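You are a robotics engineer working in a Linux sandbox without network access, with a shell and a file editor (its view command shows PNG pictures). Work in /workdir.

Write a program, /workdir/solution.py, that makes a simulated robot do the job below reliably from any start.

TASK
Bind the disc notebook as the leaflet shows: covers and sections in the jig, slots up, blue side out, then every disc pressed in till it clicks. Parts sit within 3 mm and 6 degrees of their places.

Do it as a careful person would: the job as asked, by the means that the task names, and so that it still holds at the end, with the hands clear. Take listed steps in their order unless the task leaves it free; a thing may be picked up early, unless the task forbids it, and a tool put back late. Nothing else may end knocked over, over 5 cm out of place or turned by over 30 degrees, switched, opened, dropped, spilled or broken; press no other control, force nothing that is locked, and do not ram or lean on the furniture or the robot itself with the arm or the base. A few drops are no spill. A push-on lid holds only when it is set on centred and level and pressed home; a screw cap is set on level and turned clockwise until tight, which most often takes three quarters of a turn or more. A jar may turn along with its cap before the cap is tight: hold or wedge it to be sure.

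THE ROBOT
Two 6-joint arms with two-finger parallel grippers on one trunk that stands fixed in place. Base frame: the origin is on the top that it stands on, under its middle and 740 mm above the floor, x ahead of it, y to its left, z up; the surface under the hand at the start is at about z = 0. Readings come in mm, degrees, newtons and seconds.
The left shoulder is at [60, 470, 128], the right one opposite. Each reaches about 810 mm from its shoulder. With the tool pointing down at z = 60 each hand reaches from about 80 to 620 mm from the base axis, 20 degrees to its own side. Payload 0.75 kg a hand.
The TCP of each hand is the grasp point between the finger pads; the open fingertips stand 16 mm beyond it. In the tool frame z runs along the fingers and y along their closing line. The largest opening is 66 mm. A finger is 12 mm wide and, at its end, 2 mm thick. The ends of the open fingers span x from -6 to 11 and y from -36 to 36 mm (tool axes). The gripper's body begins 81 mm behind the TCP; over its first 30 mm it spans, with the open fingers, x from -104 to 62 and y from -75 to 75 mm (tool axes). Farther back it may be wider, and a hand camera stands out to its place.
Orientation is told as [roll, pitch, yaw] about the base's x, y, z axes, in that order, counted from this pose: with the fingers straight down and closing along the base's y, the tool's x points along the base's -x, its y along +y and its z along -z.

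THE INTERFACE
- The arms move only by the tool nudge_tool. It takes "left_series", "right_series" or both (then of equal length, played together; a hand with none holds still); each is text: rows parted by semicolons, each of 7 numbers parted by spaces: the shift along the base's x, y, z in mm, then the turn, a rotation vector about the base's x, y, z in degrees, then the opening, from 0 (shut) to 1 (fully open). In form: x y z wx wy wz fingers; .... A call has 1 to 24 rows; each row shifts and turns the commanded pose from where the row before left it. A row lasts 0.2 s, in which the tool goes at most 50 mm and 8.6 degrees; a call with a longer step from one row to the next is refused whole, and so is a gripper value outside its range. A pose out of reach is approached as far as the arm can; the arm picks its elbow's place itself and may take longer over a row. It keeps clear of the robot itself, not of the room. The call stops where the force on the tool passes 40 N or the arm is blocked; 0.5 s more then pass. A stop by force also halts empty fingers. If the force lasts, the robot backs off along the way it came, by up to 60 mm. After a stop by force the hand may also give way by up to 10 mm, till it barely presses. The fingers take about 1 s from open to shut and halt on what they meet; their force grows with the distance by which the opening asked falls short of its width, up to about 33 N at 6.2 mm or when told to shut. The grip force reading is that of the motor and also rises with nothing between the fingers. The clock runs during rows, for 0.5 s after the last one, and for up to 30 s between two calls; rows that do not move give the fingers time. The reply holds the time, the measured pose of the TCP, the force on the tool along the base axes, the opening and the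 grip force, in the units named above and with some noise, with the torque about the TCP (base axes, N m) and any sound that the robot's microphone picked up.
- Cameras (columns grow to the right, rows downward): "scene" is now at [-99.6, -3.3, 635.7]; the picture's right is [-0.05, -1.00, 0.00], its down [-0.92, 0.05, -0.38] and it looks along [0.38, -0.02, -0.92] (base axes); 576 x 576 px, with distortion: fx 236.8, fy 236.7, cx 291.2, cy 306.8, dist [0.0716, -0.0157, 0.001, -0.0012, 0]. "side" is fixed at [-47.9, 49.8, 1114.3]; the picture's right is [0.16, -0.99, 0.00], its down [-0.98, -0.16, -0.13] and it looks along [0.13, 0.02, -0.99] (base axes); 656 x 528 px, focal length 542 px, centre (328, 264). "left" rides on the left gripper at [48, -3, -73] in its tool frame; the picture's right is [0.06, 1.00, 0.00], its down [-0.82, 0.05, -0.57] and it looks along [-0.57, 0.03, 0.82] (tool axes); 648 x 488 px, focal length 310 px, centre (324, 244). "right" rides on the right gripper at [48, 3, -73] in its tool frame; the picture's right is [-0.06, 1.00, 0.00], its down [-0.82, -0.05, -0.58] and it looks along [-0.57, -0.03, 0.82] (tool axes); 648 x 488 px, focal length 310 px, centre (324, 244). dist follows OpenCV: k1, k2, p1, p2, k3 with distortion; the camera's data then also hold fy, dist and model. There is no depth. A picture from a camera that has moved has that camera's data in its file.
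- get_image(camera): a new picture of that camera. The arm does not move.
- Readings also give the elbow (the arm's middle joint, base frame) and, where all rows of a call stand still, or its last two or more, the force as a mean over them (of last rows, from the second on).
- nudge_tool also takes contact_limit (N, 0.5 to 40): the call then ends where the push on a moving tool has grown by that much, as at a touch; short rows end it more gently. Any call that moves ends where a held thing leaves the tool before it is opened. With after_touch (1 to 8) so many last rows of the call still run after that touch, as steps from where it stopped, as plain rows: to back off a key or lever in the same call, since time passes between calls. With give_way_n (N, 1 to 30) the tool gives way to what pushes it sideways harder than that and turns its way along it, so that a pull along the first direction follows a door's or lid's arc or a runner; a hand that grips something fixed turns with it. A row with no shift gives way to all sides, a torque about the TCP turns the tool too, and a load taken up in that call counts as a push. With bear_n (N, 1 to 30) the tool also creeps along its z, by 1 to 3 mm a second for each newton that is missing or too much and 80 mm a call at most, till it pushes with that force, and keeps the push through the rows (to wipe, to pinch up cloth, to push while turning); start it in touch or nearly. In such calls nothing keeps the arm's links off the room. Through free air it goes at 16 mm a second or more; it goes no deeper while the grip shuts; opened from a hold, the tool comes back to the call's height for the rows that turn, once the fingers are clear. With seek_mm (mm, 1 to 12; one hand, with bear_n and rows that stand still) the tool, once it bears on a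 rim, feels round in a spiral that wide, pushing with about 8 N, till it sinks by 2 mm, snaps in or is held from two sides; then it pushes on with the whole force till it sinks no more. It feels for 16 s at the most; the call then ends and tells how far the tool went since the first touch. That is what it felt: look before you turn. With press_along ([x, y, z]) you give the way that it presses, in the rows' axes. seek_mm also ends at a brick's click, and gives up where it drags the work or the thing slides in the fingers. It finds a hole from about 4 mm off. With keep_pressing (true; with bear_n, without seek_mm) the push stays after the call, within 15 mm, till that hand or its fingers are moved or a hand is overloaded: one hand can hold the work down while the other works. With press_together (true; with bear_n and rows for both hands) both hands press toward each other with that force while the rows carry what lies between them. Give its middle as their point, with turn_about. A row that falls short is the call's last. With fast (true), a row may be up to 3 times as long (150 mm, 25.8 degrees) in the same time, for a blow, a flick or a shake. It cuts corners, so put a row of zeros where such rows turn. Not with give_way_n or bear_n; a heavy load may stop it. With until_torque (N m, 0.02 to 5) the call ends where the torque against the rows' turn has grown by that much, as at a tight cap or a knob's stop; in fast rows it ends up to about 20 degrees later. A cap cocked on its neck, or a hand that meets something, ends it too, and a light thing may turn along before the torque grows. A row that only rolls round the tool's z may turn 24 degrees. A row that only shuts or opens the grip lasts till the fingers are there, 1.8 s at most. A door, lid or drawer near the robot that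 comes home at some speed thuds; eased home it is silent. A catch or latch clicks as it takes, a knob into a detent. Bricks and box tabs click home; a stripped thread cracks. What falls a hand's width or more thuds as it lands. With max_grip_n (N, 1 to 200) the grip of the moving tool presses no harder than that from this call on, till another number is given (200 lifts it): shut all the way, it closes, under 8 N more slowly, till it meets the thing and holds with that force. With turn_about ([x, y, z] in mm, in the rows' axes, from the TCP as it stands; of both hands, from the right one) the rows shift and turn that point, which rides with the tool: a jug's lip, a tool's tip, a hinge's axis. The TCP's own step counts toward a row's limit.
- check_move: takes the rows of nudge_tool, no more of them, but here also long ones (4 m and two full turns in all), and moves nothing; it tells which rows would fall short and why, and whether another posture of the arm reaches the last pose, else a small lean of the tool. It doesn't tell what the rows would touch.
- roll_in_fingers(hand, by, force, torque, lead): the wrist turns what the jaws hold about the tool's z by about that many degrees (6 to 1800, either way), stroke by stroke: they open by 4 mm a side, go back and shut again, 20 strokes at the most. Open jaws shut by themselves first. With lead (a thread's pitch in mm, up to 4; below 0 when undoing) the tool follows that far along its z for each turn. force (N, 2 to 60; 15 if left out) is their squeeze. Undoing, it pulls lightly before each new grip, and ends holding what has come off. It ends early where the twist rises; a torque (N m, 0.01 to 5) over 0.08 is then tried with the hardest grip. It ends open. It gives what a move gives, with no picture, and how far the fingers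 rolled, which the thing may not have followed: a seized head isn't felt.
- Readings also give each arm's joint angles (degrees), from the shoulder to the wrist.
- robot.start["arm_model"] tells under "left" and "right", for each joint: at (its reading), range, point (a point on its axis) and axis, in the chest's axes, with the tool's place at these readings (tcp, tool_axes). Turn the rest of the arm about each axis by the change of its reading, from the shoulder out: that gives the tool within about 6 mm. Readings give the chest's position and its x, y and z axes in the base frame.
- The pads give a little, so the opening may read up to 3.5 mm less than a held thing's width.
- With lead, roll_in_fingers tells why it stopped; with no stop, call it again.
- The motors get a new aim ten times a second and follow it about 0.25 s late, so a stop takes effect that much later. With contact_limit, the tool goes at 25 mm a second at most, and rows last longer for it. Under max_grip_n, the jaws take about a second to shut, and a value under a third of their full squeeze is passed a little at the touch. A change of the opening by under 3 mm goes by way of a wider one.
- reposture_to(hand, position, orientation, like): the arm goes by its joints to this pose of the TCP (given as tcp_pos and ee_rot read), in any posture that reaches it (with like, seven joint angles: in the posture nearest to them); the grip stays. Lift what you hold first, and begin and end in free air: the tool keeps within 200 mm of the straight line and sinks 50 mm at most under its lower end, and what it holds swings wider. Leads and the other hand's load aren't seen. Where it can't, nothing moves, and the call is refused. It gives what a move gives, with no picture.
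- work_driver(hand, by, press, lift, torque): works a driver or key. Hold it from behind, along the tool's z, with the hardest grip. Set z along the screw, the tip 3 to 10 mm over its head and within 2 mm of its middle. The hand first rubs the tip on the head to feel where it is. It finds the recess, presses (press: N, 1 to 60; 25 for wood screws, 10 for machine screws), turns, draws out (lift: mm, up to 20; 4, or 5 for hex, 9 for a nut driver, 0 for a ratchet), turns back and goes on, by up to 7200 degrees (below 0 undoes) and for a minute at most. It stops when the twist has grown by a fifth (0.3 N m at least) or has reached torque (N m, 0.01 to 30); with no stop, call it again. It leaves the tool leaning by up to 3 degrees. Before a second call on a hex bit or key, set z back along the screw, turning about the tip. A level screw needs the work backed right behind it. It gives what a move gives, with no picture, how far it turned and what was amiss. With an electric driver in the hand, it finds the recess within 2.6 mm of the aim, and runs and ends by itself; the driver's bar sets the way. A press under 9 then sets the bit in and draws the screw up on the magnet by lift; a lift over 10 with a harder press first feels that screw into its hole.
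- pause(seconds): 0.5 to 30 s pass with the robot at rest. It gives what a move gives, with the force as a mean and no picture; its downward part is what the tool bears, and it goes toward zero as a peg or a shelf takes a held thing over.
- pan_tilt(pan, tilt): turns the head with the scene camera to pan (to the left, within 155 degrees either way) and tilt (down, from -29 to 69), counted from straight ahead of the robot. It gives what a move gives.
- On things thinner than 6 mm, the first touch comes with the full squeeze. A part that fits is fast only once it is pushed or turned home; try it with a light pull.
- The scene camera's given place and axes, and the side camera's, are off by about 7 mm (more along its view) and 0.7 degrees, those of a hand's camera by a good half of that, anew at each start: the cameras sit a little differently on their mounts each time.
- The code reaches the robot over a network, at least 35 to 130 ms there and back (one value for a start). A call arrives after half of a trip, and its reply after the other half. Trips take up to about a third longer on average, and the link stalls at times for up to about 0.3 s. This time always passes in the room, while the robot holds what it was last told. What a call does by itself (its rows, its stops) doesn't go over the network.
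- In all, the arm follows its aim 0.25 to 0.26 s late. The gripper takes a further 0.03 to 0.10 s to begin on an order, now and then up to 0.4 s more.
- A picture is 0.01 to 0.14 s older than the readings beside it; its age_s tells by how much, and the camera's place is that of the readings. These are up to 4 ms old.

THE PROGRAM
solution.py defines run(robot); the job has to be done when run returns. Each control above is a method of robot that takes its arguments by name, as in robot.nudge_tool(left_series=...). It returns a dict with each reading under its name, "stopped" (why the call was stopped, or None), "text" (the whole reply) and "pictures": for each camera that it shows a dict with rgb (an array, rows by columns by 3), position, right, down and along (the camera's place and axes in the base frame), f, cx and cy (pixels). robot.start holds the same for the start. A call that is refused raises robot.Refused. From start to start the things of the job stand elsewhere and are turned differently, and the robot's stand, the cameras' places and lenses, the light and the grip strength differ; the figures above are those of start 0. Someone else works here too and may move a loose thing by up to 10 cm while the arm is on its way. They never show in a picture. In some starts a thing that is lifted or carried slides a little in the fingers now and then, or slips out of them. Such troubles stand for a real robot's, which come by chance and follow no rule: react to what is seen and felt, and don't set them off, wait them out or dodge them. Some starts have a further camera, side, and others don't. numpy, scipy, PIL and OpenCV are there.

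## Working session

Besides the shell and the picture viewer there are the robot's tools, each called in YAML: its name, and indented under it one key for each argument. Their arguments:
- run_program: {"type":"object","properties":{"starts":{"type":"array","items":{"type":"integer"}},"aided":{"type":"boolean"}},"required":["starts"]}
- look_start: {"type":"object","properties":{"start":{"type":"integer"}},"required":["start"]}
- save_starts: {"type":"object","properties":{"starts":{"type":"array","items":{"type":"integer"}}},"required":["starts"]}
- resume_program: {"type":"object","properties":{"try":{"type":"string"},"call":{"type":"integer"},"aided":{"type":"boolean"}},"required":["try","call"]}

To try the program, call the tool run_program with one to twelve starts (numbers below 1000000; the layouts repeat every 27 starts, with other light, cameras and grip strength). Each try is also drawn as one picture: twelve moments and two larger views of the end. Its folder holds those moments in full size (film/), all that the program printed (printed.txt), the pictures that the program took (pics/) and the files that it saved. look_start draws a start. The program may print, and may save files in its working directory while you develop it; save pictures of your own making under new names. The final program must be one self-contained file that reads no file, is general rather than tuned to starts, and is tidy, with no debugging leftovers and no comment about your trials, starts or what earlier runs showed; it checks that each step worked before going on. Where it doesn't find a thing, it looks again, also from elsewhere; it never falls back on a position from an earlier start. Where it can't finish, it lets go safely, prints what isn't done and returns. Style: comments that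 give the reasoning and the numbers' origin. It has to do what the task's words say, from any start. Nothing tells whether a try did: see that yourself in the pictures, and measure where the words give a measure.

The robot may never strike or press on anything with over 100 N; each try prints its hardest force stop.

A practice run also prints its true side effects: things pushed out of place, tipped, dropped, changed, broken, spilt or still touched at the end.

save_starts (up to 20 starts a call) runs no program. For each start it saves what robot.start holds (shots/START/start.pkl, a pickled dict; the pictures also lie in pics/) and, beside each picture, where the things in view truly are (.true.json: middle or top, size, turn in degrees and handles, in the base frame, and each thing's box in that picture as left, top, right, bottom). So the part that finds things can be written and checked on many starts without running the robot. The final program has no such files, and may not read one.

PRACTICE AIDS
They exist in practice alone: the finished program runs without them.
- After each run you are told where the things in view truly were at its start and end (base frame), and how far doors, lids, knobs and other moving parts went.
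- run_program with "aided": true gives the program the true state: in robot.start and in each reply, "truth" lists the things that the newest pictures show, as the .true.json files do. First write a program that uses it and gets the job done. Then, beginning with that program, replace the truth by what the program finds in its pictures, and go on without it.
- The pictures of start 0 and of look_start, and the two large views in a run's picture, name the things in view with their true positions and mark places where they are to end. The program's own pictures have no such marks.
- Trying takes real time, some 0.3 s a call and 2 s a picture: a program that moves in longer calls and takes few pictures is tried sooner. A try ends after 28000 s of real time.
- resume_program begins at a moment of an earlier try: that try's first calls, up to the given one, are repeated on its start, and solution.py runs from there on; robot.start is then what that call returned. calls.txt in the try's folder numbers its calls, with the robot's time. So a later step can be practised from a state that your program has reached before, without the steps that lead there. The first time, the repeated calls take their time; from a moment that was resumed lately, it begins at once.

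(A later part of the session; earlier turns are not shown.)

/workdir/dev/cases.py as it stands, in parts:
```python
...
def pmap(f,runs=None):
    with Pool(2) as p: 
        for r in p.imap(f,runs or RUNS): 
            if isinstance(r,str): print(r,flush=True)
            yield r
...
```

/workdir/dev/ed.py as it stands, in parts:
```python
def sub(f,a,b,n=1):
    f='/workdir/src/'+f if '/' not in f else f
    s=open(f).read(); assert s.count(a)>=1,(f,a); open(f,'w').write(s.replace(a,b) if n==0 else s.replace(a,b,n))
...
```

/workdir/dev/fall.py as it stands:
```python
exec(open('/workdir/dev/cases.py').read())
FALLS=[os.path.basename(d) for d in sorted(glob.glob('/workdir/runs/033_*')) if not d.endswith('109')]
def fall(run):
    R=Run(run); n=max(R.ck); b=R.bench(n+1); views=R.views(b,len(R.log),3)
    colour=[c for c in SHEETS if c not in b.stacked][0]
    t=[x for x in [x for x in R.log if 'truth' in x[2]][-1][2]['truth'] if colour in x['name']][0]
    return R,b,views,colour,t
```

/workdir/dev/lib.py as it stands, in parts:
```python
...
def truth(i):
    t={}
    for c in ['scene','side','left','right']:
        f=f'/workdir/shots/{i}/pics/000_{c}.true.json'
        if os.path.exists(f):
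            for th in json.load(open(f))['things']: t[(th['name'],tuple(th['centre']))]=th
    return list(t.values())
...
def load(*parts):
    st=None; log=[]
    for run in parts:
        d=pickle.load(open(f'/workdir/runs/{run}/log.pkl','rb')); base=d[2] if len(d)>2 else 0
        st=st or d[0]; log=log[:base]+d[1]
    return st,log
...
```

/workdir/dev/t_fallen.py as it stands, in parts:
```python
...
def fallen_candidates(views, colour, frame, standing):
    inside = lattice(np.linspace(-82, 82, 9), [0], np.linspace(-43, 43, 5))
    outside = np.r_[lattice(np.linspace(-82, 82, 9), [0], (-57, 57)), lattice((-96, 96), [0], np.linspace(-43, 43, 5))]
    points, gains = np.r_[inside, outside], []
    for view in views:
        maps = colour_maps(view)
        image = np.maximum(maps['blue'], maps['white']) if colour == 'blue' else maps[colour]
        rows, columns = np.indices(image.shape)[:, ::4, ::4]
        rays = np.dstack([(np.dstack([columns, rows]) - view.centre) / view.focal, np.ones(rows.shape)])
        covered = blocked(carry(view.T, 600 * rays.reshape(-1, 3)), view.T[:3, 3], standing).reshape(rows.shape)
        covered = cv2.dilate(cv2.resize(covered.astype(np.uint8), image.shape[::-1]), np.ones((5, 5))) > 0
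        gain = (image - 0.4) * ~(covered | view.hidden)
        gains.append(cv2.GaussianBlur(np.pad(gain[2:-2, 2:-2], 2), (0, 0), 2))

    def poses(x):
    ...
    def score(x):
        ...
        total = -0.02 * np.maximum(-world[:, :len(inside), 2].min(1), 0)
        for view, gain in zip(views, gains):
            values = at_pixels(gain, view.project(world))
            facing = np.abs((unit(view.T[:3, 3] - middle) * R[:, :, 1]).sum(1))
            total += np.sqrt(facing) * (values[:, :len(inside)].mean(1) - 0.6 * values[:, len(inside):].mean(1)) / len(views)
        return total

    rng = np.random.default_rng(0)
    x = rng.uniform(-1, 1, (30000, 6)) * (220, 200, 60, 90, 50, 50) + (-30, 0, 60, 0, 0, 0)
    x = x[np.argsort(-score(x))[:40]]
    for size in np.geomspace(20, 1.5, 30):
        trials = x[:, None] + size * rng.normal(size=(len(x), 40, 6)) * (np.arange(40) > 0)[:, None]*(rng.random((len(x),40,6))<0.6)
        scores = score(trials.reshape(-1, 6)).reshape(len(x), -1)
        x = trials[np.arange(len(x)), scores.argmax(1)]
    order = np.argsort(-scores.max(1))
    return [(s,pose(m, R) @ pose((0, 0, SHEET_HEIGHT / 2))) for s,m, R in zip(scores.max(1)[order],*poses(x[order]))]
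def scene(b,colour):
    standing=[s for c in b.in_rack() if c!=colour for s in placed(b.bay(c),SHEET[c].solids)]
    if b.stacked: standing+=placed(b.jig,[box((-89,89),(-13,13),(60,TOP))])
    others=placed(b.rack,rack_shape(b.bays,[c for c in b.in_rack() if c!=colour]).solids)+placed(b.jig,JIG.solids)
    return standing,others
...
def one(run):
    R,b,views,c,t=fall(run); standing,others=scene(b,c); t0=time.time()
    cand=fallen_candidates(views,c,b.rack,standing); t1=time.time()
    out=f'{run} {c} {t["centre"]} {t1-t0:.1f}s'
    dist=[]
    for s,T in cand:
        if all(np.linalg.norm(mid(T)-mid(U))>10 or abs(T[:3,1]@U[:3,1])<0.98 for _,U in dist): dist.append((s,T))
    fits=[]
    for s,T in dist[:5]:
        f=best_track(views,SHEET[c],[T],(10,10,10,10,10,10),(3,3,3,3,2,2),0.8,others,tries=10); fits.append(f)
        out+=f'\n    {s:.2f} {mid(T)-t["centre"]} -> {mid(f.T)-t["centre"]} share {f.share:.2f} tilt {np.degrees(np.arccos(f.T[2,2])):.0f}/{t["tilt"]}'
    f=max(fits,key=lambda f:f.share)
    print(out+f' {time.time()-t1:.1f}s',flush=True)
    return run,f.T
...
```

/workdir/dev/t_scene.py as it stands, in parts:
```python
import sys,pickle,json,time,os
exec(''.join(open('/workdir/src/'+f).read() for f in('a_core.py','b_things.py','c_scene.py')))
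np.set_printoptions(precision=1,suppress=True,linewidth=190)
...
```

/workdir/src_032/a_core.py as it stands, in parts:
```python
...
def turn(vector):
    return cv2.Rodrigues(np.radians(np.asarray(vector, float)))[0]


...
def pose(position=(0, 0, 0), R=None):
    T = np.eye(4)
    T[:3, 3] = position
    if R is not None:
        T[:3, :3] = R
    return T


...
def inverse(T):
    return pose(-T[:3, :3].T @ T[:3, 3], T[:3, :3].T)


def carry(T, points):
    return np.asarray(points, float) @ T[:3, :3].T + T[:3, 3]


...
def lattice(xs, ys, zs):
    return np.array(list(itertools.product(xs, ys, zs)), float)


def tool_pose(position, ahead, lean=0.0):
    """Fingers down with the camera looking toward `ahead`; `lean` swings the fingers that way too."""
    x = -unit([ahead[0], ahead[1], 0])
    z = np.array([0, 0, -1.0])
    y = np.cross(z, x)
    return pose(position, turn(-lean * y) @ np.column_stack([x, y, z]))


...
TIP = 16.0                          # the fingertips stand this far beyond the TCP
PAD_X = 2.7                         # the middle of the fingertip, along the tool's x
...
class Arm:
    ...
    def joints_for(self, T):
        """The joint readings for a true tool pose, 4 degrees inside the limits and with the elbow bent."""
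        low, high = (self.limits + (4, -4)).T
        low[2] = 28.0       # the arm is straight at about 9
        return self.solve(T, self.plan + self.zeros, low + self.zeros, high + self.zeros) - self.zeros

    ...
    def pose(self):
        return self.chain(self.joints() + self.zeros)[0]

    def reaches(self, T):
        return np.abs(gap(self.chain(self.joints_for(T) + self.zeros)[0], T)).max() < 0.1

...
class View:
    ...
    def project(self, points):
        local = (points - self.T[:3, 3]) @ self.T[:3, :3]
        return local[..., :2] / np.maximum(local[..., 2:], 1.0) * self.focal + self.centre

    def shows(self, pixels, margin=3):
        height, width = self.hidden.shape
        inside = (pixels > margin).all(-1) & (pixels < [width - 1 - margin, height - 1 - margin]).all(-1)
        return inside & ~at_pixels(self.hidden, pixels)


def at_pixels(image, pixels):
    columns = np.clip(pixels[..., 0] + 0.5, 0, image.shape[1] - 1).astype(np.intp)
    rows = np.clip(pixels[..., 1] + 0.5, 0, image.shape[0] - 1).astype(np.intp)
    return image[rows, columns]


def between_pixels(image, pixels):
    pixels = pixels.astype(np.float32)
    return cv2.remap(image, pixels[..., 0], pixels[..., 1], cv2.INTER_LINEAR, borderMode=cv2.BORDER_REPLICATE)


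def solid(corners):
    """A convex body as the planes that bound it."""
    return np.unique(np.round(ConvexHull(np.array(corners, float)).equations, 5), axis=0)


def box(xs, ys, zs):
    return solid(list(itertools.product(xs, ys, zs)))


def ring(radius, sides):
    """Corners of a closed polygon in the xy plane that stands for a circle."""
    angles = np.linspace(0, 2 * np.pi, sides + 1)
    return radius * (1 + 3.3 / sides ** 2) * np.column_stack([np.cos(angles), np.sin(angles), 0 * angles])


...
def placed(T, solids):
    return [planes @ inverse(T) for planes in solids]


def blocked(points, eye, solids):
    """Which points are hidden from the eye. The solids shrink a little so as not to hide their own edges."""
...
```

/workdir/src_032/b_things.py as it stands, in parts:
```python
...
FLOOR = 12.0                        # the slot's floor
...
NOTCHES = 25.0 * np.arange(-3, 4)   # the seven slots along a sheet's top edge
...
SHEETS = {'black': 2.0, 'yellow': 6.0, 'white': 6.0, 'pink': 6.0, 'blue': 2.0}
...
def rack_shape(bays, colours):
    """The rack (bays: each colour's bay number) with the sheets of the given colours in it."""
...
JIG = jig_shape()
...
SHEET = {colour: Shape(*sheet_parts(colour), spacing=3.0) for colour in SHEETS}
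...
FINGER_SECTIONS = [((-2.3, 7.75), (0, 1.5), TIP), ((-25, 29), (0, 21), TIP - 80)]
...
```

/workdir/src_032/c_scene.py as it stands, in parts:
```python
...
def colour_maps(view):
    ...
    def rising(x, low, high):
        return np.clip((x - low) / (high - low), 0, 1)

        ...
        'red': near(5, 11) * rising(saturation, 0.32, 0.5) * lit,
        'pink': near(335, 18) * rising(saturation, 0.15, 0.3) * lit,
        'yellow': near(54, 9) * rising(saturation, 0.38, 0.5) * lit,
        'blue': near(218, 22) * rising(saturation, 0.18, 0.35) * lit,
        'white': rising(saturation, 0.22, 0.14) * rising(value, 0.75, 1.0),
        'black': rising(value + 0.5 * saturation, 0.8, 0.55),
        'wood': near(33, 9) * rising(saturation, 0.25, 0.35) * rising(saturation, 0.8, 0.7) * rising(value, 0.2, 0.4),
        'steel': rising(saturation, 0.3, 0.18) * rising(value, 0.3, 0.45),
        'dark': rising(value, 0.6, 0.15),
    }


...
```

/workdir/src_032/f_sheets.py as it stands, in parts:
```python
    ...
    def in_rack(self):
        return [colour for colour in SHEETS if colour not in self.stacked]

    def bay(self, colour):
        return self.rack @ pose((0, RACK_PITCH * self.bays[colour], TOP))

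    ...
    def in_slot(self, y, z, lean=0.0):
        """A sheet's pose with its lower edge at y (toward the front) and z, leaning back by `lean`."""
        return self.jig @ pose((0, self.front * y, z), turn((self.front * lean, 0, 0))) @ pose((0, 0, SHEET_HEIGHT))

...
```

View /workdir/pics/z.png

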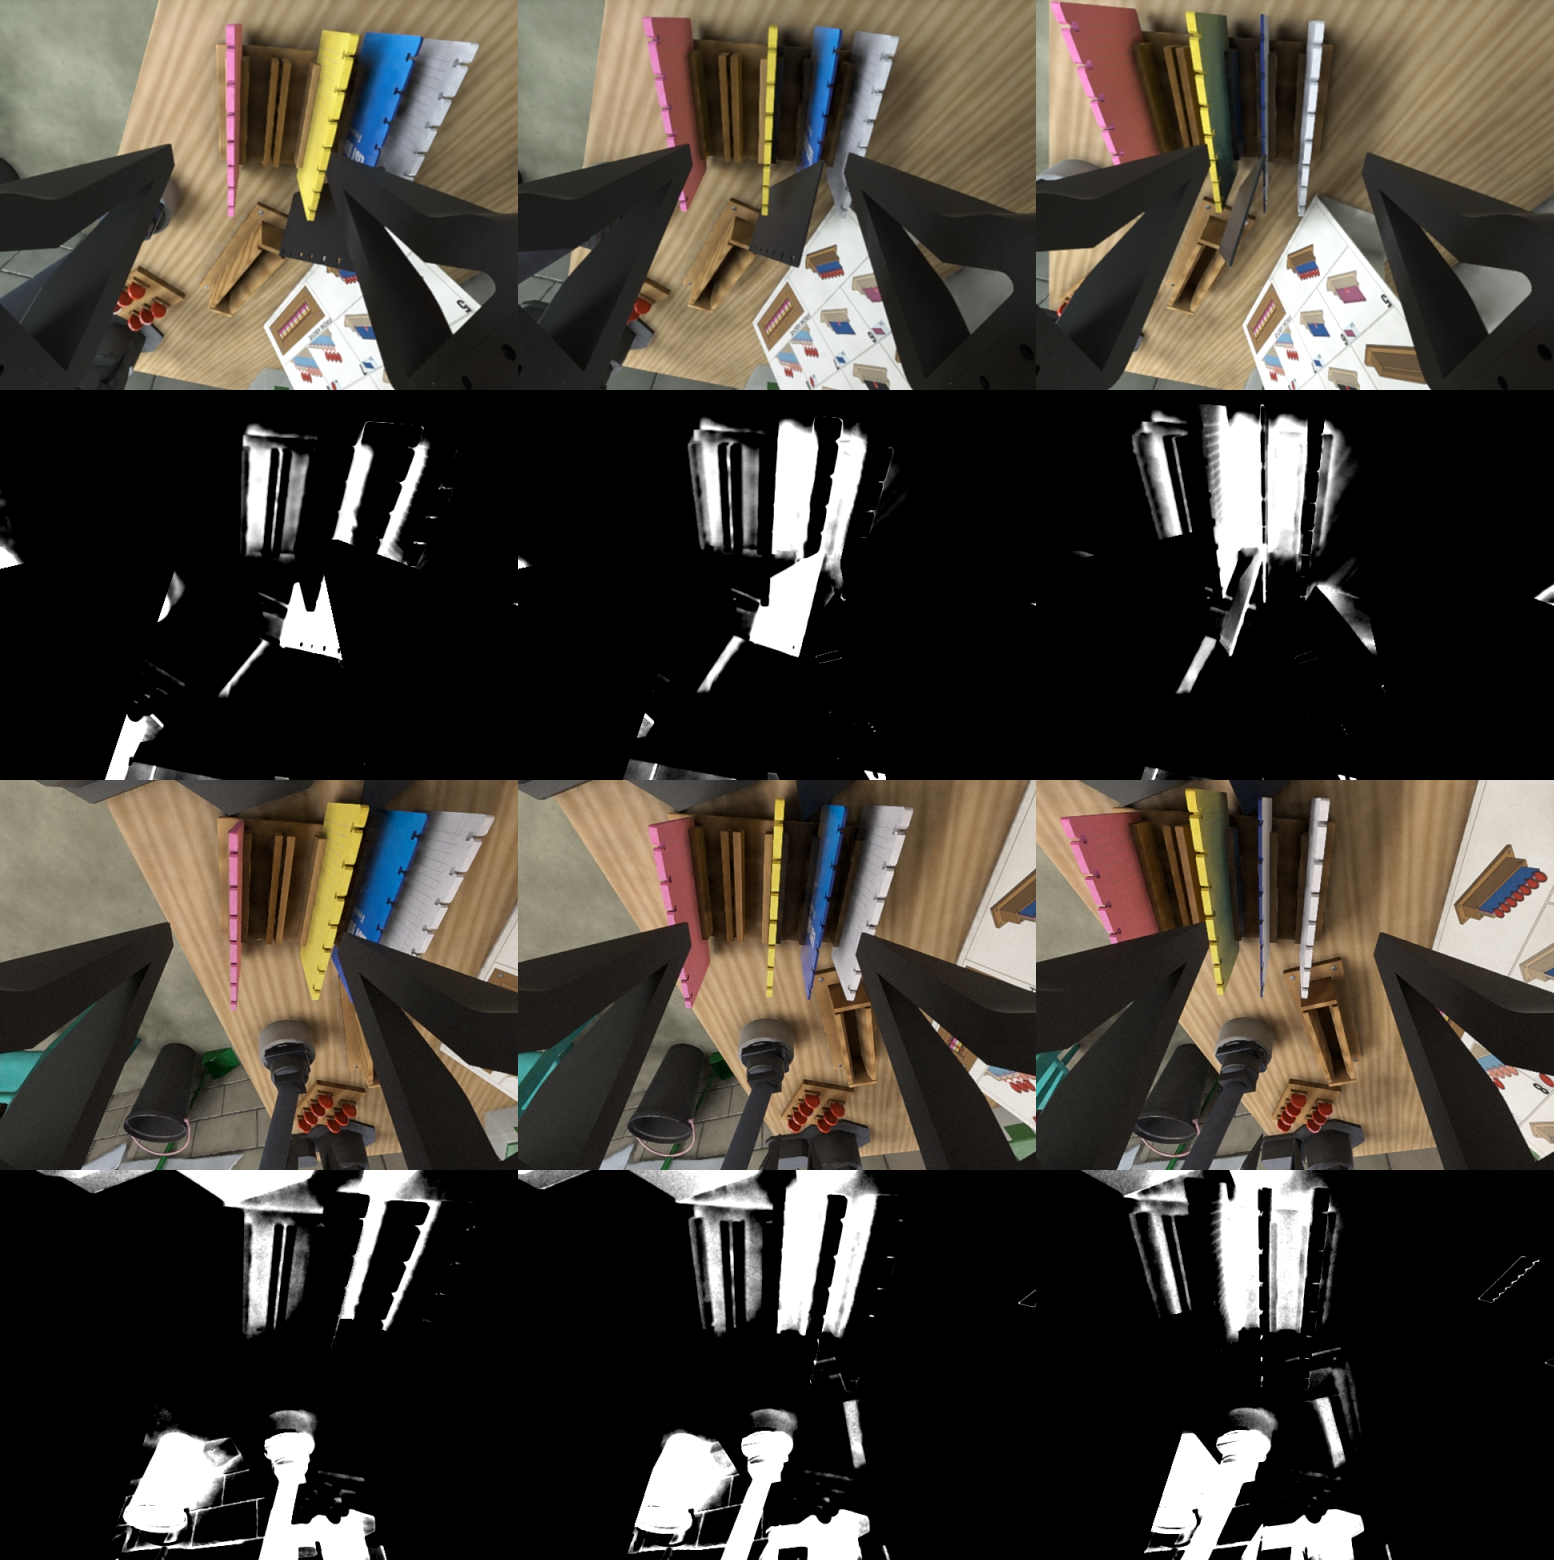

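```bash
cd /workdir && python3 - <<'E'
exec(open('/workdir/dev/fall.py').read())
for run in FALLS:
    R,b,views,c,t=fall(run)
    if c!='black': continue
    views=R.views(b,len(R.log),4)
    for v in views:
        rgb = cv2.GaussianBlur(v.rgb.astype(np.float32), (0, 0), 1.2) + 1
        pixels = v.project(lattice(np.arange(0, 400, 8), np.arange(-400, 401, 8), [0]))
        some = at_pixels(rgb, pixels[v.shows(pixels)])
        green, blue = some[:, 1] / some[:, 0], some[:, 2] / some[:, 0]
        woody = (green > 0.62) & (green < 0.95) & (blue > 0.35) & (blue < green - 0.12) & (some[:, 0] > 60)
        wood = np.median(some[woody], 0)
        raw=rgb.copy(); rgb *= (np.array([1.0, 0.80, 0.55]) / wood).astype(np.float32)
        hsv=cv2.cvtColor(rgb, cv2.COLOR_RGB2HSV)
        p=v.project(np.array(t['centre'],float)); q=v.project(carry(b.rack,[(0,67,11),(0,22,11),(0,-22,11),(0,-67,11)]))
        print(run,at_pixels(hsv,p),at_pixels(raw,p),'|',*at_pixels(hsv,q))
E
```

```text
033_start100 [24.64  0.09  0.27] [38.28 37.71 38.62] | [335.51   0.39   1.71] [32.07  0.62  0.61] [47.10  0.60  1.30] [54.40  0.32  0.88]
033_start100 [15.86  0.13  0.28] [46.51 45.58 45.71] | [28.82  0.66  0.21] [29.18  0.74  0.27] [46.59  0.60  1.43] [213.58   0.71   0.55]
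033_start100 [26.23  0.19  0.38] [56.72 54.57 52.14] | [29.33  0.67  0.20] [31.04  0.73  0.30] [27.58  0.69  0.15] [212.32   0.76   0.79]
033_start100 [26.71  0.25  0.62] [98.10 89.98 81.57] | [31.06  0.64  0.74] [84.30  0.26  0.52] [28.53  0.58  0.17] [29.72  0.65  0.15]
033_start101 [47.81  0.37  0.31] [37.28 34.97 24.37] | [336.47   0.44   1.30] [46.98  0.36  0.32] [50.17  0.60  1.18] [213.71   0.66   0.78]
033_start101 [40.02  0.22  0.34] [55.65 52.47 43.92] | [36.68  0.15  0.32] [44.66  0.35  0.32] [48.04  0.60  1.12] [214.52   0.67   0.35]
033_start101 [41.48  0.17  0.36] [58.81 56.32 50.62] | [40.51  0.16  0.35] [42.98  0.24  0.38] [30.28  0.60  0.29] [211.87   0.73   1.04]
033_start101 [40.88  0.21  0.31] [43.50 40.86 35.69] | [42.87  0.24  0.31] [49.39  0.61  1.09] [30.77  0.66  0.32] [30.42  0.63  0.31]
033_start106 [32.05  0.10  0.27] [45.04 42.88 41.07] | [22.53  0.65  0.35] [30.36  0.65  0.52] [49.50  0.61  1.43] [216.68   0.41   0.94]
033_start106 [30.49  0.44  0.61] [89.29 69.57 48.45] | [29.88  0.73  0.22] [29.86  0.77  0.29] [49.97  0.55  1.44] [211.85   0.84   0.81]
033_start106 [31.88  0.34  0.23] [33.34 27.75 21.67] | [29.40  0.71  0.21] [29.98  0.72  0.26] [22.08  0.62  0.16] [210.51   0.81   1.08]
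033_start106 [223.30   0.17   0.19] [22.99 24.39 28.31] | [29.81  0.67  0.61] [52.81  0.42  0.73] [28.78  0.73  0.18] [28.50  0.71  0.19]
```

```bash
cd /workdir && python3 - <<'E'
exec(open('dev/ed.py').read())
sub('c_scene.py',"""        'dark': rising(value, 0.6, 0.15),
""","""        'dark': rising(value, 0.6, 0.15),
        'dull': rising(saturation, 0.55, 0.4),
""")
f='/workdir/dev/t_fallen.py'
sub(f,"image = np.maximum(maps['blue'], maps['white']) if colour == 'blue' else maps[colour]",
 "image = {'blue': maps['blue'] + maps['white'], 'black': maps['black'] * maps['dull']}.get(colour, maps[colour])")
sub(f,"""    x = x[np.argsort(-score(x))[:40]]
""","""    x = x[np.argsort(-score(x))]
    x = x[np.sort(np.unique(x // (70, 70, 200, 60, 200, 200), axis=0, return_index=True)[1])[:60]]
""")
sub(f,"* (220, 200, 60, 90, 50, 50) + (-30, 0, 60, 0, 0, 0)","* (240, 200, 60, 90, 50, 50) + (-30, 0, 60, 0, 0, 0)")
sub(f,"cand=fallen_candidates(views,","cand=fallen_candidates(R.views(b,len(R.log),4),")
sub(f,"""def scene(""","""def notched(views,T,others):
    spots = lattice(NOTCHES, [0], (-3, -6, -9))
    slides = lattice(np.arange(-2, 2.1, 0.5), [0], [0])
    total=count=0
    for view in views:
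        face = np.sign(carry(inverse(T), view.T[:3, 3])[1])
        points = carry(T, spots)
        seen = view.shows(view.project(points), 8) & ~blocked(points, view.T[:3, 3], others)
        if not seen.any(): continue
        def at(dx): return between_pixels(view.soft, view.project(carry(T, spots[seen] + slides[:, None] + (dx, 0, 0))))
        d = np.linalg.norm(at(0) - (at(6) + at(-6)) / 2, axis=2) - np.linalg.norm(at(12.5) - (at(6.5) + at(18.5)) / 2, axis=2)
        total += np.clip(d,-2,2).sum(1).max(); count+=seen.sum()
    return total/max(count,1),count
FLIP=pose((0,0,-100),turn((180,0,0)))
def scene(""")
sub(f,"dist[:5]","dist[:8]")
sub(f,"""        out+=f'\\n    {s""","""        if len(fits)<3 or f.share>0.6: out+=f'\\n    {s""")
sub(f,"""    print(out+""","""    n=[notched(views,T,others) for T in (f.T,f.T@FLIP)]
    out+=f'\\n   notch {np.array(n).ravel()} tilt {np.degrees(np.arccos(f.T[2,2])):.0f}/{t["tilt"]} z-axis {f.T[:3,2]}'
    if n[1][0]>n[0][0]: f=f._replace(T=f.T@FLIP)
    print(out+""")
E
python3 dev/t_fallen.py
```

```text
033_start101 black [111.0, 249.0, 67.0] 1.5s
    0.41 [ 10.45   6.27 -62.41] -> [  3.38   2.47 -42.03] share 0.62 tilt 75/61
    0.37 [ -6.73  -0.58 -43.76] -> [ -2.67   1.23 -12.96] share 0.80 tilt 80/61
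    0.37 [ 0.12  2.39 -7.81] -> [ 3.71  0.91 -1.03] share 0.98 tilt 61/61
    0.36 [  1.62   5.40 -54.12] -> [ 11.69   2.06 -31.03] share 0.63 tilt 83/61
    0.36 [  4.58   3.13 -33.67] -> [ -2.86   1.33 -16.49] share 0.78 tilt 83/61
    0.35 [ -3.63   4.90 -34.55] -> [ -2.77   1.30 -15.14] share 0.79 tilt 82/61
    0.35 [ -6.72   3.01 -20.15] -> [ -2.75   1.34 -16.22] share 0.81 tilt 98/61
   notch [ 1.59 45.00 -0.05 42.00] tilt 61/61 z-axis [-0.87 -0.03  0.49] 2.3s
033_start100 black [206.0, 147.0, 97.0] 1.5s
    0.27 [-2.07  0.99  1.44] -> [-4.70  7.38  3.32] share 0.82 tilt 43/43
    0.21 [ 32.24 -15.70 -52.81] -> [ 37.18 -22.57 -54.76] share 0.45 tilt 99/43
   notch [ 0.25 58.00 -0.01 43.00] tilt 43/43 z-axis [ 0.09 -0.68  0.73] 2.9s
033_start102 yellow [100.0, 219.0, 45.0] 1.4s
    0.64 [ 3.05  0.53 -5.41] -> [ 3.64  3.33 -0.44] share 0.79 tilt 91/90
    0.34 [-6.68 41.44 -7.20] -> [ -3.47  39.56 -14.42] share 0.48 tilt 80/90
   notch [-0.17 63.00  1.98 54.00] tilt 91/90 z-axis [ 1.00  0.01 -0.01] 1.2s
033_start103 pink [69.0, 224.0, 56.0] 1.4s
    0.49 [-0.29  3.86  8.61] -> [-2.40  1.37  1.14] share 0.79 tilt 31/31
    0.41 [13.56  0.30 -0.60] -> [ 10.74   2.00 -25.09] share 0.48 tilt 55/31
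   notch [ 1.93 60.00  0.05 54.00] tilt 31/31 z-axis [ 0.51 -0.11  0.86] 2.8s
033_start105 pink [158.0, 192.0, 82.0] 1.4s
    0.23 [-4.71 -2.16 -2.20] -> [-5.70 -0.11 -3.31] share 0.58 tilt 36/32
    0.22 [ -4.87  -0.54 -13.35] -> [ -1.03  -0.54 -15.63] share 0.42 tilt 43/32
   notch [ 1.05 54.00 -0.09 54.00] tilt 36/32 z-axis [-0.58 -0.10  0.81] 3.1s
033_start106 black [182.0, 412.0, 72.0] 1.5s
    0.30 [-188.91 -413.34   -0.87] -> [-180.94 -403.50    1.06] share 0.39 tilt 114/112
    0.29 [-198.12 -407.08   -0.97] -> [-189.90 -390.95   11.33] share 0.30 tilt 83/112
   notch [ 0.01 63.00  0.14 63.00] tilt 64/112 z-axis [-0.56  0.70  0.44] 3.6s
033_start107 yellow [205.0, 120.0, 92.0] 1.4s
    0.22 [-2.80  5.60 22.03] -> [-0.85 -0.62 -0.20] share 0.80 tilt 22/23
    0.19 [5.12 3.49 5.23] -> [ 7.36 -3.33 -4.31] share 0.55 tilt 23/23
   notch [ 1.54 54.00 -0.06 63.00] tilt 22/23 z-axis [0.02 0.38 0.93] 3.2s
033_start108 pink [239.0, 206.0, 25.0] 1.5s
    0.49 [0.50 3.02 2.23] -> [ 1.61  3.16 -0.14] share 0.88 tilt 64/116
    0.37 [-9.14  0.39  9.42] -> [-13.35   2.85  27.25] share 0.51 tilt 30/116
   notch [-0.03 57.00  0.86 59.00] tilt 64/116 z-axis [-0.89 -0.05  0.44] 1.3s
033_start110 yellow [104.0, 259.0, 61.0] 1.4s
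    0.53 [  2.12   1.31 -36.20] -> [-1.49  2.83 -0.22] share 0.90 tilt 112/68
    0.53 [ 3.27  0.25 -6.75] -> [-1.43  2.84 -0.24] share 0.93 tilt 68/68
    0.51 [ -3.49  -0.46 -21.40] -> [-1.44  2.84 -0.26] share 0.93 tilt 68/68
   notch [ 1.94 49.00 -0.04 63.00] tilt 68/68 z-axis [-0.90 -0.23  0.38] 0.5s
033_start111 yellow [180.0, 147.0, 60.0] 1.5s
    0.42 [ 3.74  2.77 -1.42] -> [0.66 4.41 2.64] share 0.81 tilt 65/66
    0.37 [ 10.52  -8.65 -33.29] -> [  3.53  -3.09 -31.83] share 0.48 tilt 95/66
   notch [ 0.12 45.00 -0.06 63.00] tilt 65/66 z-axis [-0.80 -0.43  0.42] 1.7s
033_start112 blue [234.0, 162.0, 52.0] 1.6s
    0.44 [  6.14  -0.96 -10.85] -> [ 2.99 -0.69 -0.91] share 0.80 tilt 142/38
    0.40 [ 15.77  -1.06 -21.99] -> [ 2.97 -0.67 -0.90] share 0.80 tilt 142/38
    0.34 [ 133.78 -149.94    2.79] -> [ 154.07 -172.06  -21.59] share 0.70 tilt 156/38
    0.33 [ 122.82 -147.98   16.20] -> [ 141.52 -160.43  -11.20] share 0.69 tilt 157/38
   notch [ 0.23 41.00  1.84 37.00] tilt 142/38 z-axis [-0.57 -0.23 -0.79] 2.7s
```

```bash
cd /workdir && python3 - <<'E'
exec(open('/workdir/dev/lib.py').read())
for i in sorted(map(int,os.listdir('shots')))[:27]:
    t=truth(i); g=lambda n:[x for x in t if n in x['name']]
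    j=g('jig'); l=g('leaflet'); r=g('sheet rack')
    print(i,*[(x[0]['centre'][:2],x[0]['yaw']) if x else None for x in (j,l,r)],[ (x['name'],x['centre']) for x in t if not any(k in x['name'] for k in ('jig','leaflet','rack','cover','section','disc'))])
E
```

```text
0 None ([472.0, -106.0], -105.0) None [('pen pot', [560.0, 470.0, 49.0]), ('left clip', [539.0, -453.0, 64.0])]
1 None None None [('pen pot', [510.0, 470.0, 49.0]), ('left clip', [489.0, -453.0, 64.0]), ('box lid', [510.0, -550.0, 78.0])]
2 None ([422.0, 38.0], -93.0) ([146.0, 268.0], -75.0) [('left clip', [490.0, -403.0, 64.0])]
3 None ([393.0, -125.0], -97.0) ([191.0, 229.0], -67.0) [('left clip', [539.0, -453.0, 64.0])]
4 None ([454.0, -97.0], -84.0) ([116.0, 189.0], -58.0) [('left clip', [539.0, -453.0, 64.0])]
5 None ([407.0, 18.0], -91.0) ([144.0, 265.0], -77.0) [('left clip', [490.0, -403.0, 64.0]), ('pen pot', [510.0, 520.0, 49.0])]
6 None ([441.0, 47.0], -95.0) ([154.0, 219.0], -91.0) [('left clip', [539.0, -453.0, 64.0])]
7 None ([414.0, -153.0], -99.0) ([211.0, 208.0], -92.0) [('pen pot', [560.0, 470.0, 49.0])]
8 None ([411.0, 89.0], -98.0) None [('box lid', [510.0, -500.0, 78.0]), ('left clip', [489.0, -403.0, 64.0]), ('clip box', [510.0, -500.0, 38.0])]
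9 None ([390.0, 74.0], -79.0) ([108.0, 256.0], -95.0) [('left clip', [539.0, -403.0, 64.0])]
10 None ([476.0, 7.0], -77.0) ([168.0, 258.0], -89.0) [('left clip', [540.0, -403.0, 64.0])]
11 None ([391.0, -37.0], -82.0) ([88.0, 229.0], -72.0) [('left clip', [489.0, -403.0, 64.0])]
12 None None ([103.0, -239.0], 97.0) []
13 None ([449.0, 36.0], -71.0) ([139.0, 238.0], -79.0) [('left clip', [540.0, -453.0, 64.0])]
14 None ([466.0, -146.0], -99.0) ([165.0, 229.0], -106.0) [('left clip', [540.0, -453.0, 64.0])]
15 None ([455.0, 17.0], -76.0) ([125.0, 225.0], -82.0) [('left clip', [539.0, -453.0, 64.0])]
16 None ([451.0, -52.0], -89.0) ([204.0, 221.0], -101.0) [('left clip', [539.0, -453.0, 64.0])]
17 None None None [('left clip', [440.0, -453.0, 64.0]), ('pen pot', [460.0, 470.0, 49.0]), ('box lid', [460.0, -550.0, 78.0]), ('clip box', [460.0, -550.0, 38.0])]
18 None ([469.0, -119.0], -106.0) ([114.0, 237.0], -74.0) [('left clip', [539.0, -453.0, 64.0])]
19 None ([432.0, -33.0], -83.0) ([147.0, 231.0], -64.0) [('left clip', [540.0, -453.0, 64.0])]
20 None ([408.0, -107.0], -80.0) ([158.0, 245.0], -88.0) [('pen pot', [560.0, 470.0, 49.0])]
21 None ([429.0, -28.0], -87.0) ([117.0, 262.0], -83.0) [('left clip', [489.0, -403.0, 64.0])]
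22 None ([374.0, -106.0], -76.0) ([81.0, 252.0], -101.0) [('left clip', [490.0, -453.0, 64.0])]
23 None ([460.0, -167.0], -75.0) ([104.0, 237.0], -59.0) [('left clip', [539.0, -453.0, 64.0])]
24 None ([458.0, 18.0], -88.0) ([91.0, 202.0], -81.0) [('left clip', [539.0, -453.0, 64.0])]
25 None None None [('box lid', [510.0, -500.0, 78.0]), ('left clip', [489.0, -403.0, 64.0]), ('clip box', [510.0, -500.0, 38.0]), ('right clip', [531.0, -597.0, 64.0])]
26 None ([426.0, -99.0], -88.0) ([190.0, 220.0], -98.0) [('left clip', [539.0, -453.0, 64.0])]
```

```bash
cd /workdir && cat > dev/t_grasp.py <<'E'
exec(open('/workdir/dev/fall.py').read())
P=pickle.load(open('/workdir/dev/fallen.pkl','rb'))
def fingers(opening):
    return [np.array([(x, s * (opening/2 + y), z) for xs, ys, z in FINGER_SECTIONS for x in xs for y in ys]) for s in (1, -1)]
BODY=lattice((-104, 75), (-75, 75), (-220, -70))
def clearance(points, solids):
    return min((points @ planes[:, :3].T + planes[:, 3]).max(1).min() for planes in solids)
def grips(t):
    edge=[((x,0,0),0) for x in (-60,-30,0,30,60)]+[((x,0,-100),180) for x in (-60,-30,0,30,60)]+[((s*89,0,z),s*90) for s in (1,-1) for z in (-12,-30,-50,-70,-88)]+[((s*86,0,-3),s*45) for s in (1,-1)]+[((s*86,0,-97),s*135) for s in (1,-1)]
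    for (p,n),swing,tip,flip in itertools.product(edge,(-45,-30,-15,0,15,30,45),(0,15,-15,30,-30,40,-40,50,-50),(0,180)):
        lean=n+swing
        if n%90 and abs(swing)>30: continue
        G=tool_pose(p,(-1,0),lean)
        inside=carry(G,(0,0,20))
        if abs(inside[0])>83 or not -94<inside[2]<-6: continue
        D=20
        G=G@pose((0,0,D/2),turn((tip,0,0))@turn((0,0,flip)))@pose((-PAD_X,0,D/2*np.cos(np.radians(tip))-TIP))
        yield G,(p,lean,tip,flip),D*abs(np.sin(np.radians(tip)))+t/np.cos(np.radians(tip))+14
def one(run):
    R,b,views,c,t=fall(run); S=P[run]
    left=[k for k in b.in_rack() if k!=c]
    things=[(b.rack,rack_shape(b.bays,[])),(b.jig,JIG)]+[(b.bay(k),SHEET[k]) for k in left]+([(b.in_slot(y,FLOOR),SHEET['white']) for y in (-9,-12+sum(SHEETS[k] for k in b.stacked))] if b.stacked else [])
    pts=np.concatenate([carry(T,s.points) for T,s in things]); sol=[x for T,s in things for x in placed(T,s.solids)]
    sol+=[box((-900,900),(-900,900),(-50,0)), solid(np.r_[ring(45,8),ring(45,8)+(0,0,600)])]
    for a in b.arms.values(): sol.append(solid(np.r_[ring(95,8),ring(60,8)+(0,0,170)]+a.points[0]*(1,1,0)))
    sol+=placed(b.jig,[solid([(x,b.outward*y,z) for x in (-330,330) for y,z in ((90,0),(275,265),(300,0))])])
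    res=[]; t0=time.time(); cache={}
    for G,info,op in grips(SHEETS[c]):
        T=S@G
        if T[2,2]>-0.25: continue
        if op not in cache: cs=fingers(op)+[BODY]; cache[op]=np.concatenate(cs),[solid(x) for x in cs]
        cs,hs=cache[op]
        cl=clearance(carry(T,cs),sol)
        if cl>2: cl=min(cl,clearance(carry(inverse(T),pts),hs))
        if cl>2: res.append((cl,T,info,op))
    out=f'{run} {c} tilt {t["tilt"]} n={len(res)} {time.time()-t0:.1f}s'
    def cost(r): return abs(r[2][2])/10+ 12/min(r[0],10)+2*(1+r[1][2,2])
    res.sort(key=cost)
    for name,arm,ok in (('direct',b.sheet_arm,lambda i: -35<=(i[1] if c=='blue' else abs(i[1]))<=60 and i[0][2]>-55),('L',b.sheet_arm,lambda i:True),('R',b.disc_arm,lambda i:True)):
        n=0
        for r in res:
            if ok(r[2]) and arm.reaches(r[1]):
                out+=f'\n   {name:6s} cost {cost(r):.1f} cl {r[0]:.0f} {r[2]} handtilt {np.degrees(np.arccos(-r[1][2,2])):.0f} q {arm.joints_for(r[1]).round()}'; n+=1
                if n==2: break
    return out
if __name__=='__main__': list(pmap(one,[f for f in FALLS if '106' not in f]))
E
python3 dev/t_grasp.py
```

```text
033_start100 black tilt 43 n=721 0.6s
   direct cost 1.2 cl 16 ((-60, 0, 0), 45, 0, 0) handtilt 3 q [ 69.00  16.00  95.00   3.00  66.00 -20.00]
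   direct cost 1.2 cl 38 ((-30, 0, 0), 45, 0, 0) handtilt 3 q [ 68.00  11.00  98.00   3.00  68.00 -21.00]
   L      cost 1.2 cl 16 ((-60, 0, 0), 45, 0, 0) handtilt 3 q [ 69.00  16.00  95.00   3.00  66.00 -20.00]
   L      cost 1.2 cl 38 ((-30, 0, 0), 45, 0, 0) handtilt 3 q [ 68.00  11.00  98.00   3.00  68.00 -21.00]
   R      cost 1.2 cl 16 ((-60, 0, 0), 45, 0, 0) handtilt 3 q [ 75.00  52.00  33.00  -2.00  99.00 155.00]
   R      cost 1.3 cl 21 ((-60, 0, 0), 30, 0, 0) handtilt 14 q [ 73.00  37.00  61.00   4.00  71.00 151.00]
033_start101 black tilt 61 n=29 0.4s
   direct cost 4.3 cl 7 ((-89, 0, -50), -60, 15, 180) handtilt 63 q [  89.00   37.00   88.00  -17.00  117.00 -135.00]
   direct cost 4.5 cl 6 ((-89, 0, -50), -45, 15, 0) handtilt 56 q [ 93.00  32.00  95.00 -24.00 106.00  41.00]
   L      cost 4.3 cl 7 ((-89, 0, -50), -60, 15, 180) handtilt 63 q [  89.00   37.00   88.00  -17.00  117.00 -135.00]
   L      cost 4.5 cl 6 ((-89, 0, -50), -45, 15, 0) handtilt 56 q [ 93.00  32.00  95.00 -24.00 106.00  41.00]
   R      cost 4.3 cl 7 ((-89, 0, -50), -60, 15, 180) handtilt 63 q [  90.00   36.00   90.00 -119.00   19.00   64.00]
   R      cost 4.9 cl 5 ((-89, 0, -50), -45, 15, 180) handtilt 56 q [ 94.00  39.00  80.00 -74.00  32.00  25.00]
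033_start102 yellow tilt 90 n=45 0.4s
   direct cost 5.2 cl 16 ((-89, 0, -12), -45, 30, 0) handtilt 60 q [103.00  38.00  88.00 -24.00 108.00  63.00]
   direct cost 5.2 cl 16 ((-89, 0, -30), -45, 30, 0) handtilt 60 q [101.00  37.00  90.00 -26.00 106.00  61.00]
   L      cost 5.2 cl 16 ((-89, 0, -12), -45, 30, 0) handtilt 60 q [103.00  38.00  88.00 -24.00 108.00  63.00]
   L      cost 5.2 cl 16 ((-89, 0, -30), -45, 30, 0) handtilt 60 q [101.00  37.00  90.00 -26.00 106.00  61.00]
   R      cost 5.2 cl 14 ((-89, 0, -50), -45, 30, 180) handtilt 60 q [ 99.00  41.00  83.00 -82.00  48.00  22.00]
   R      cost 5.2 cl 18 ((-89, 0, -12), -60, 30, 180) handtilt 60 q [100.00  37.00  91.00 -94.00  37.00  27.00]
033_start103 pink tilt 31 n=301 0.5s
   direct cost 3.3 cl 21 ((-89, 0, -12), -45, -15, 0) handtilt 44 q [ 90.00  31.00  85.00  -2.00 109.00 -30.00]
   direct cost 3.3 cl 18 ((-89, 0, -30), -45, -15, 0) handtilt 44 q [ 91.00  32.00  86.00  -1.00 107.00 -28.00]
   L      cost 3.3 cl 21 ((-89, 0, -12), -45, -15, 0) handtilt 44 q [ 90.00  31.00  85.00  -2.00 109.00 -30.00]
   L      cost 3.3 cl 18 ((-89, 0, -30), -45, -15, 0) handtilt 44 q [ 91.00  32.00  86.00  -1.00 107.00 -28.00]
   R      cost 3.3 cl 13 ((-89, 0, -30), -45, -15, 180) handtilt 44 q [92.00 32.00 86.00 -9.00 18.00 36.00]
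   R      cost 3.3 cl 22 ((-89, 0, -50), -45, -15, 180) handtilt 44 q [ 94.00  34.00  86.00 -12.00  16.00  40.00]
033_start105 pink tilt 32 n=414 0.5s
   direct cost 1.7 cl 9 ((-86, 0, -3), -15, 0, 0) handtilt 39 q [ 93.00  22.00  91.00 -30.00  92.00  23.00]
   direct cost 2.3 cl 7 ((-86, 0, -3), -15, 0, 180) handtilt 39 q [  93.00   21.00   92.00  -29.00   92.00 -156.00]
   L      cost 1.7 cl 9 ((-86, 0, -3), -15, 0, 0) handtilt 39 q [ 93.00  22.00  91.00 -30.00  92.00  23.00]
   L      cost 2.3 cl 7 ((-86, 0, -3), -15, 0, 180) handtilt 39 q [  93.00   21.00   92.00  -29.00   92.00 -156.00]
   R      cost 2.3 cl 7 ((-86, 0, -3), -15, 0, 180) handtilt 39 q [ 91.00  34.00  70.00 -37.00  60.00   6.00]
   R      cost 2.9 cl 5 ((-86, 0, -3), -30, 0, 180) handtilt 46 q [ 89.00  26.00  87.00 -44.00  38.00  13.00]
033_start107 yellow tilt 23 n=435 0.6s
   direct cost 1.2 cl 39 ((-60, 0, 0), -15, 0, 0) handtilt 7 q [ 68.00   8.00  94.00   2.00  73.00 -21.00]
   direct cost 1.2 cl 17 ((-30, 0, 0), -15, 0, 0) handtilt 7 q [ 67.00   4.00 101.00   2.00  69.00 -23.00]
   L      cost 1.2 cl 39 ((-60, 0, 0), -15, 0, 0) handtilt 7 q [ 68.00   8.00  94.00   2.00  73.00 -21.00]
   L      cost 1.2 cl 17 ((-30, 0, 0), -15, 0, 0) handtilt 7 q [ 67.00   4.00 101.00   2.00  69.00 -23.00]
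   R      cost 1.2 cl 34 ((-60, 0, 0), -30, 0, 0) handtilt 8 q [ 74.00  43.00  38.00   3.00  91.00 165.00]
   R      cost 1.2 cl 35 ((-60, 0, 0), -30, 0, 180) handtilt 8 q [ 75.00  45.00  33.00   3.00  93.00 -15.00]
033_start108 pink tilt 116 n=44 0.3s
   L      cost 5.7 cl 12 ((89, 0, -88), 120, -40, 0) handtilt 41 q [ 19.00 -21.00 162.00  70.00  39.00   8.00]
   L      cost 5.7 cl 12 ((89, 0, -88), 120, -40, 180) handtilt 41 q [  21.00  -22.00  162.00   70.00   39.00 -170.00]
033_start110 yellow tilt 68 n=47 0.4s
   direct cost 2.8 cl 8 ((-60, 0, 0), 0, 0, 0) handtilt 68 q [115.00  23.00 116.00 -43.00  97.00  61.00]
   direct cost 2.8 cl 8 ((-60, 0, 0), 0, 0, 180) handtilt 68 q [ 116.00   22.00  117.00  -42.00   97.00 -119.00]
   L      cost 2.8 cl 8 ((-60, 0, 0), 0, 0, 0) handtilt 68 q [115.00  23.00 116.00 -43.00  97.00  61.00]
   L      cost 2.8 cl 8 ((-60, 0, 0), 0, 0, 180) handtilt 68 q [ 116.00   22.00  117.00  -42.00   97.00 -119.00]
   R      cost 4.3 cl 4 ((-60, 0, 0), -15, 0, 180) handtilt 69 q [105.00  64.00  37.00 -73.00  69.00  15.00]
033_start111 yellow tilt 66 n=98 0.4s
   direct cost 2.3 cl 9 ((-60, 0, 0), 15, 0, 0) handtilt 61 q [100.00  32.00  98.00 -57.00  86.00  32.00]
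   direct cost 3.3 cl 19 ((-60, 0, 0), 15, 15, 0) handtilt 46 q [ 95.00  27.00  96.00 -45.00  81.00  23.00]
   L      cost 2.3 cl 9 ((-60, 0, 0), 15, 0, 0) handtilt 61 q [100.00  32.00  98.00 -57.00  86.00  32.00]
   L      cost 3.3 cl 19 ((-60, 0, 0), 15, 15, 0) handtilt 46 q [ 95.00  27.00  96.00 -45.00  81.00  23.00]
   R      cost 3.5 cl 21 ((-60, 0, 0), 0, 15, 180) handtilt 52 q [ 95.00  32.00  90.00 -68.00  47.00  39.00]
   R      cost 3.9 cl 4 ((-60, 0, 0), 15, 0, 180) handtilt 61 q [ 99.00  45.00  72.00 -68.00  74.00  39.00]
033_start112 blue tilt 38 n=331 0.4s
   direct cost 1.6 cl 16 ((86, 0, -3), 15, 0, 0) handtilt 37 q [ 31.00  -4.00 130.00  38.00  70.00 -40.00]
   direct cost 1.7 cl 16 ((60, 0, 0), 30, 0, 0) handtilt 41 q [ 31.00  -7.00 135.00  51.00  58.00 -48.00]
   L      cost 1.6 cl 16 ((86, 0, -3), 15, 0, 0) handtilt 37 q [ 31.00  -4.00 130.00  38.00  70.00 -40.00]
   L      cost 1.7 cl 16 ((60, 0, 0), 30, 0, 0) handtilt 41 q [ 31.00  -7.00 135.00  51.00  58.00 -48.00]
   R      cost 5.7 cl 13 ((0, 0, 0), -45, -40, 180) handtilt 42 q [ 65.00  51.00  46.00  32.00  56.00 -41.00]
   R      cost 5.7 cl 29 ((30, 0, 0), -45, -40, 180) handtilt 42 q [ 68.00  57.00  33.00  29.00  61.00 -34.00]
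```

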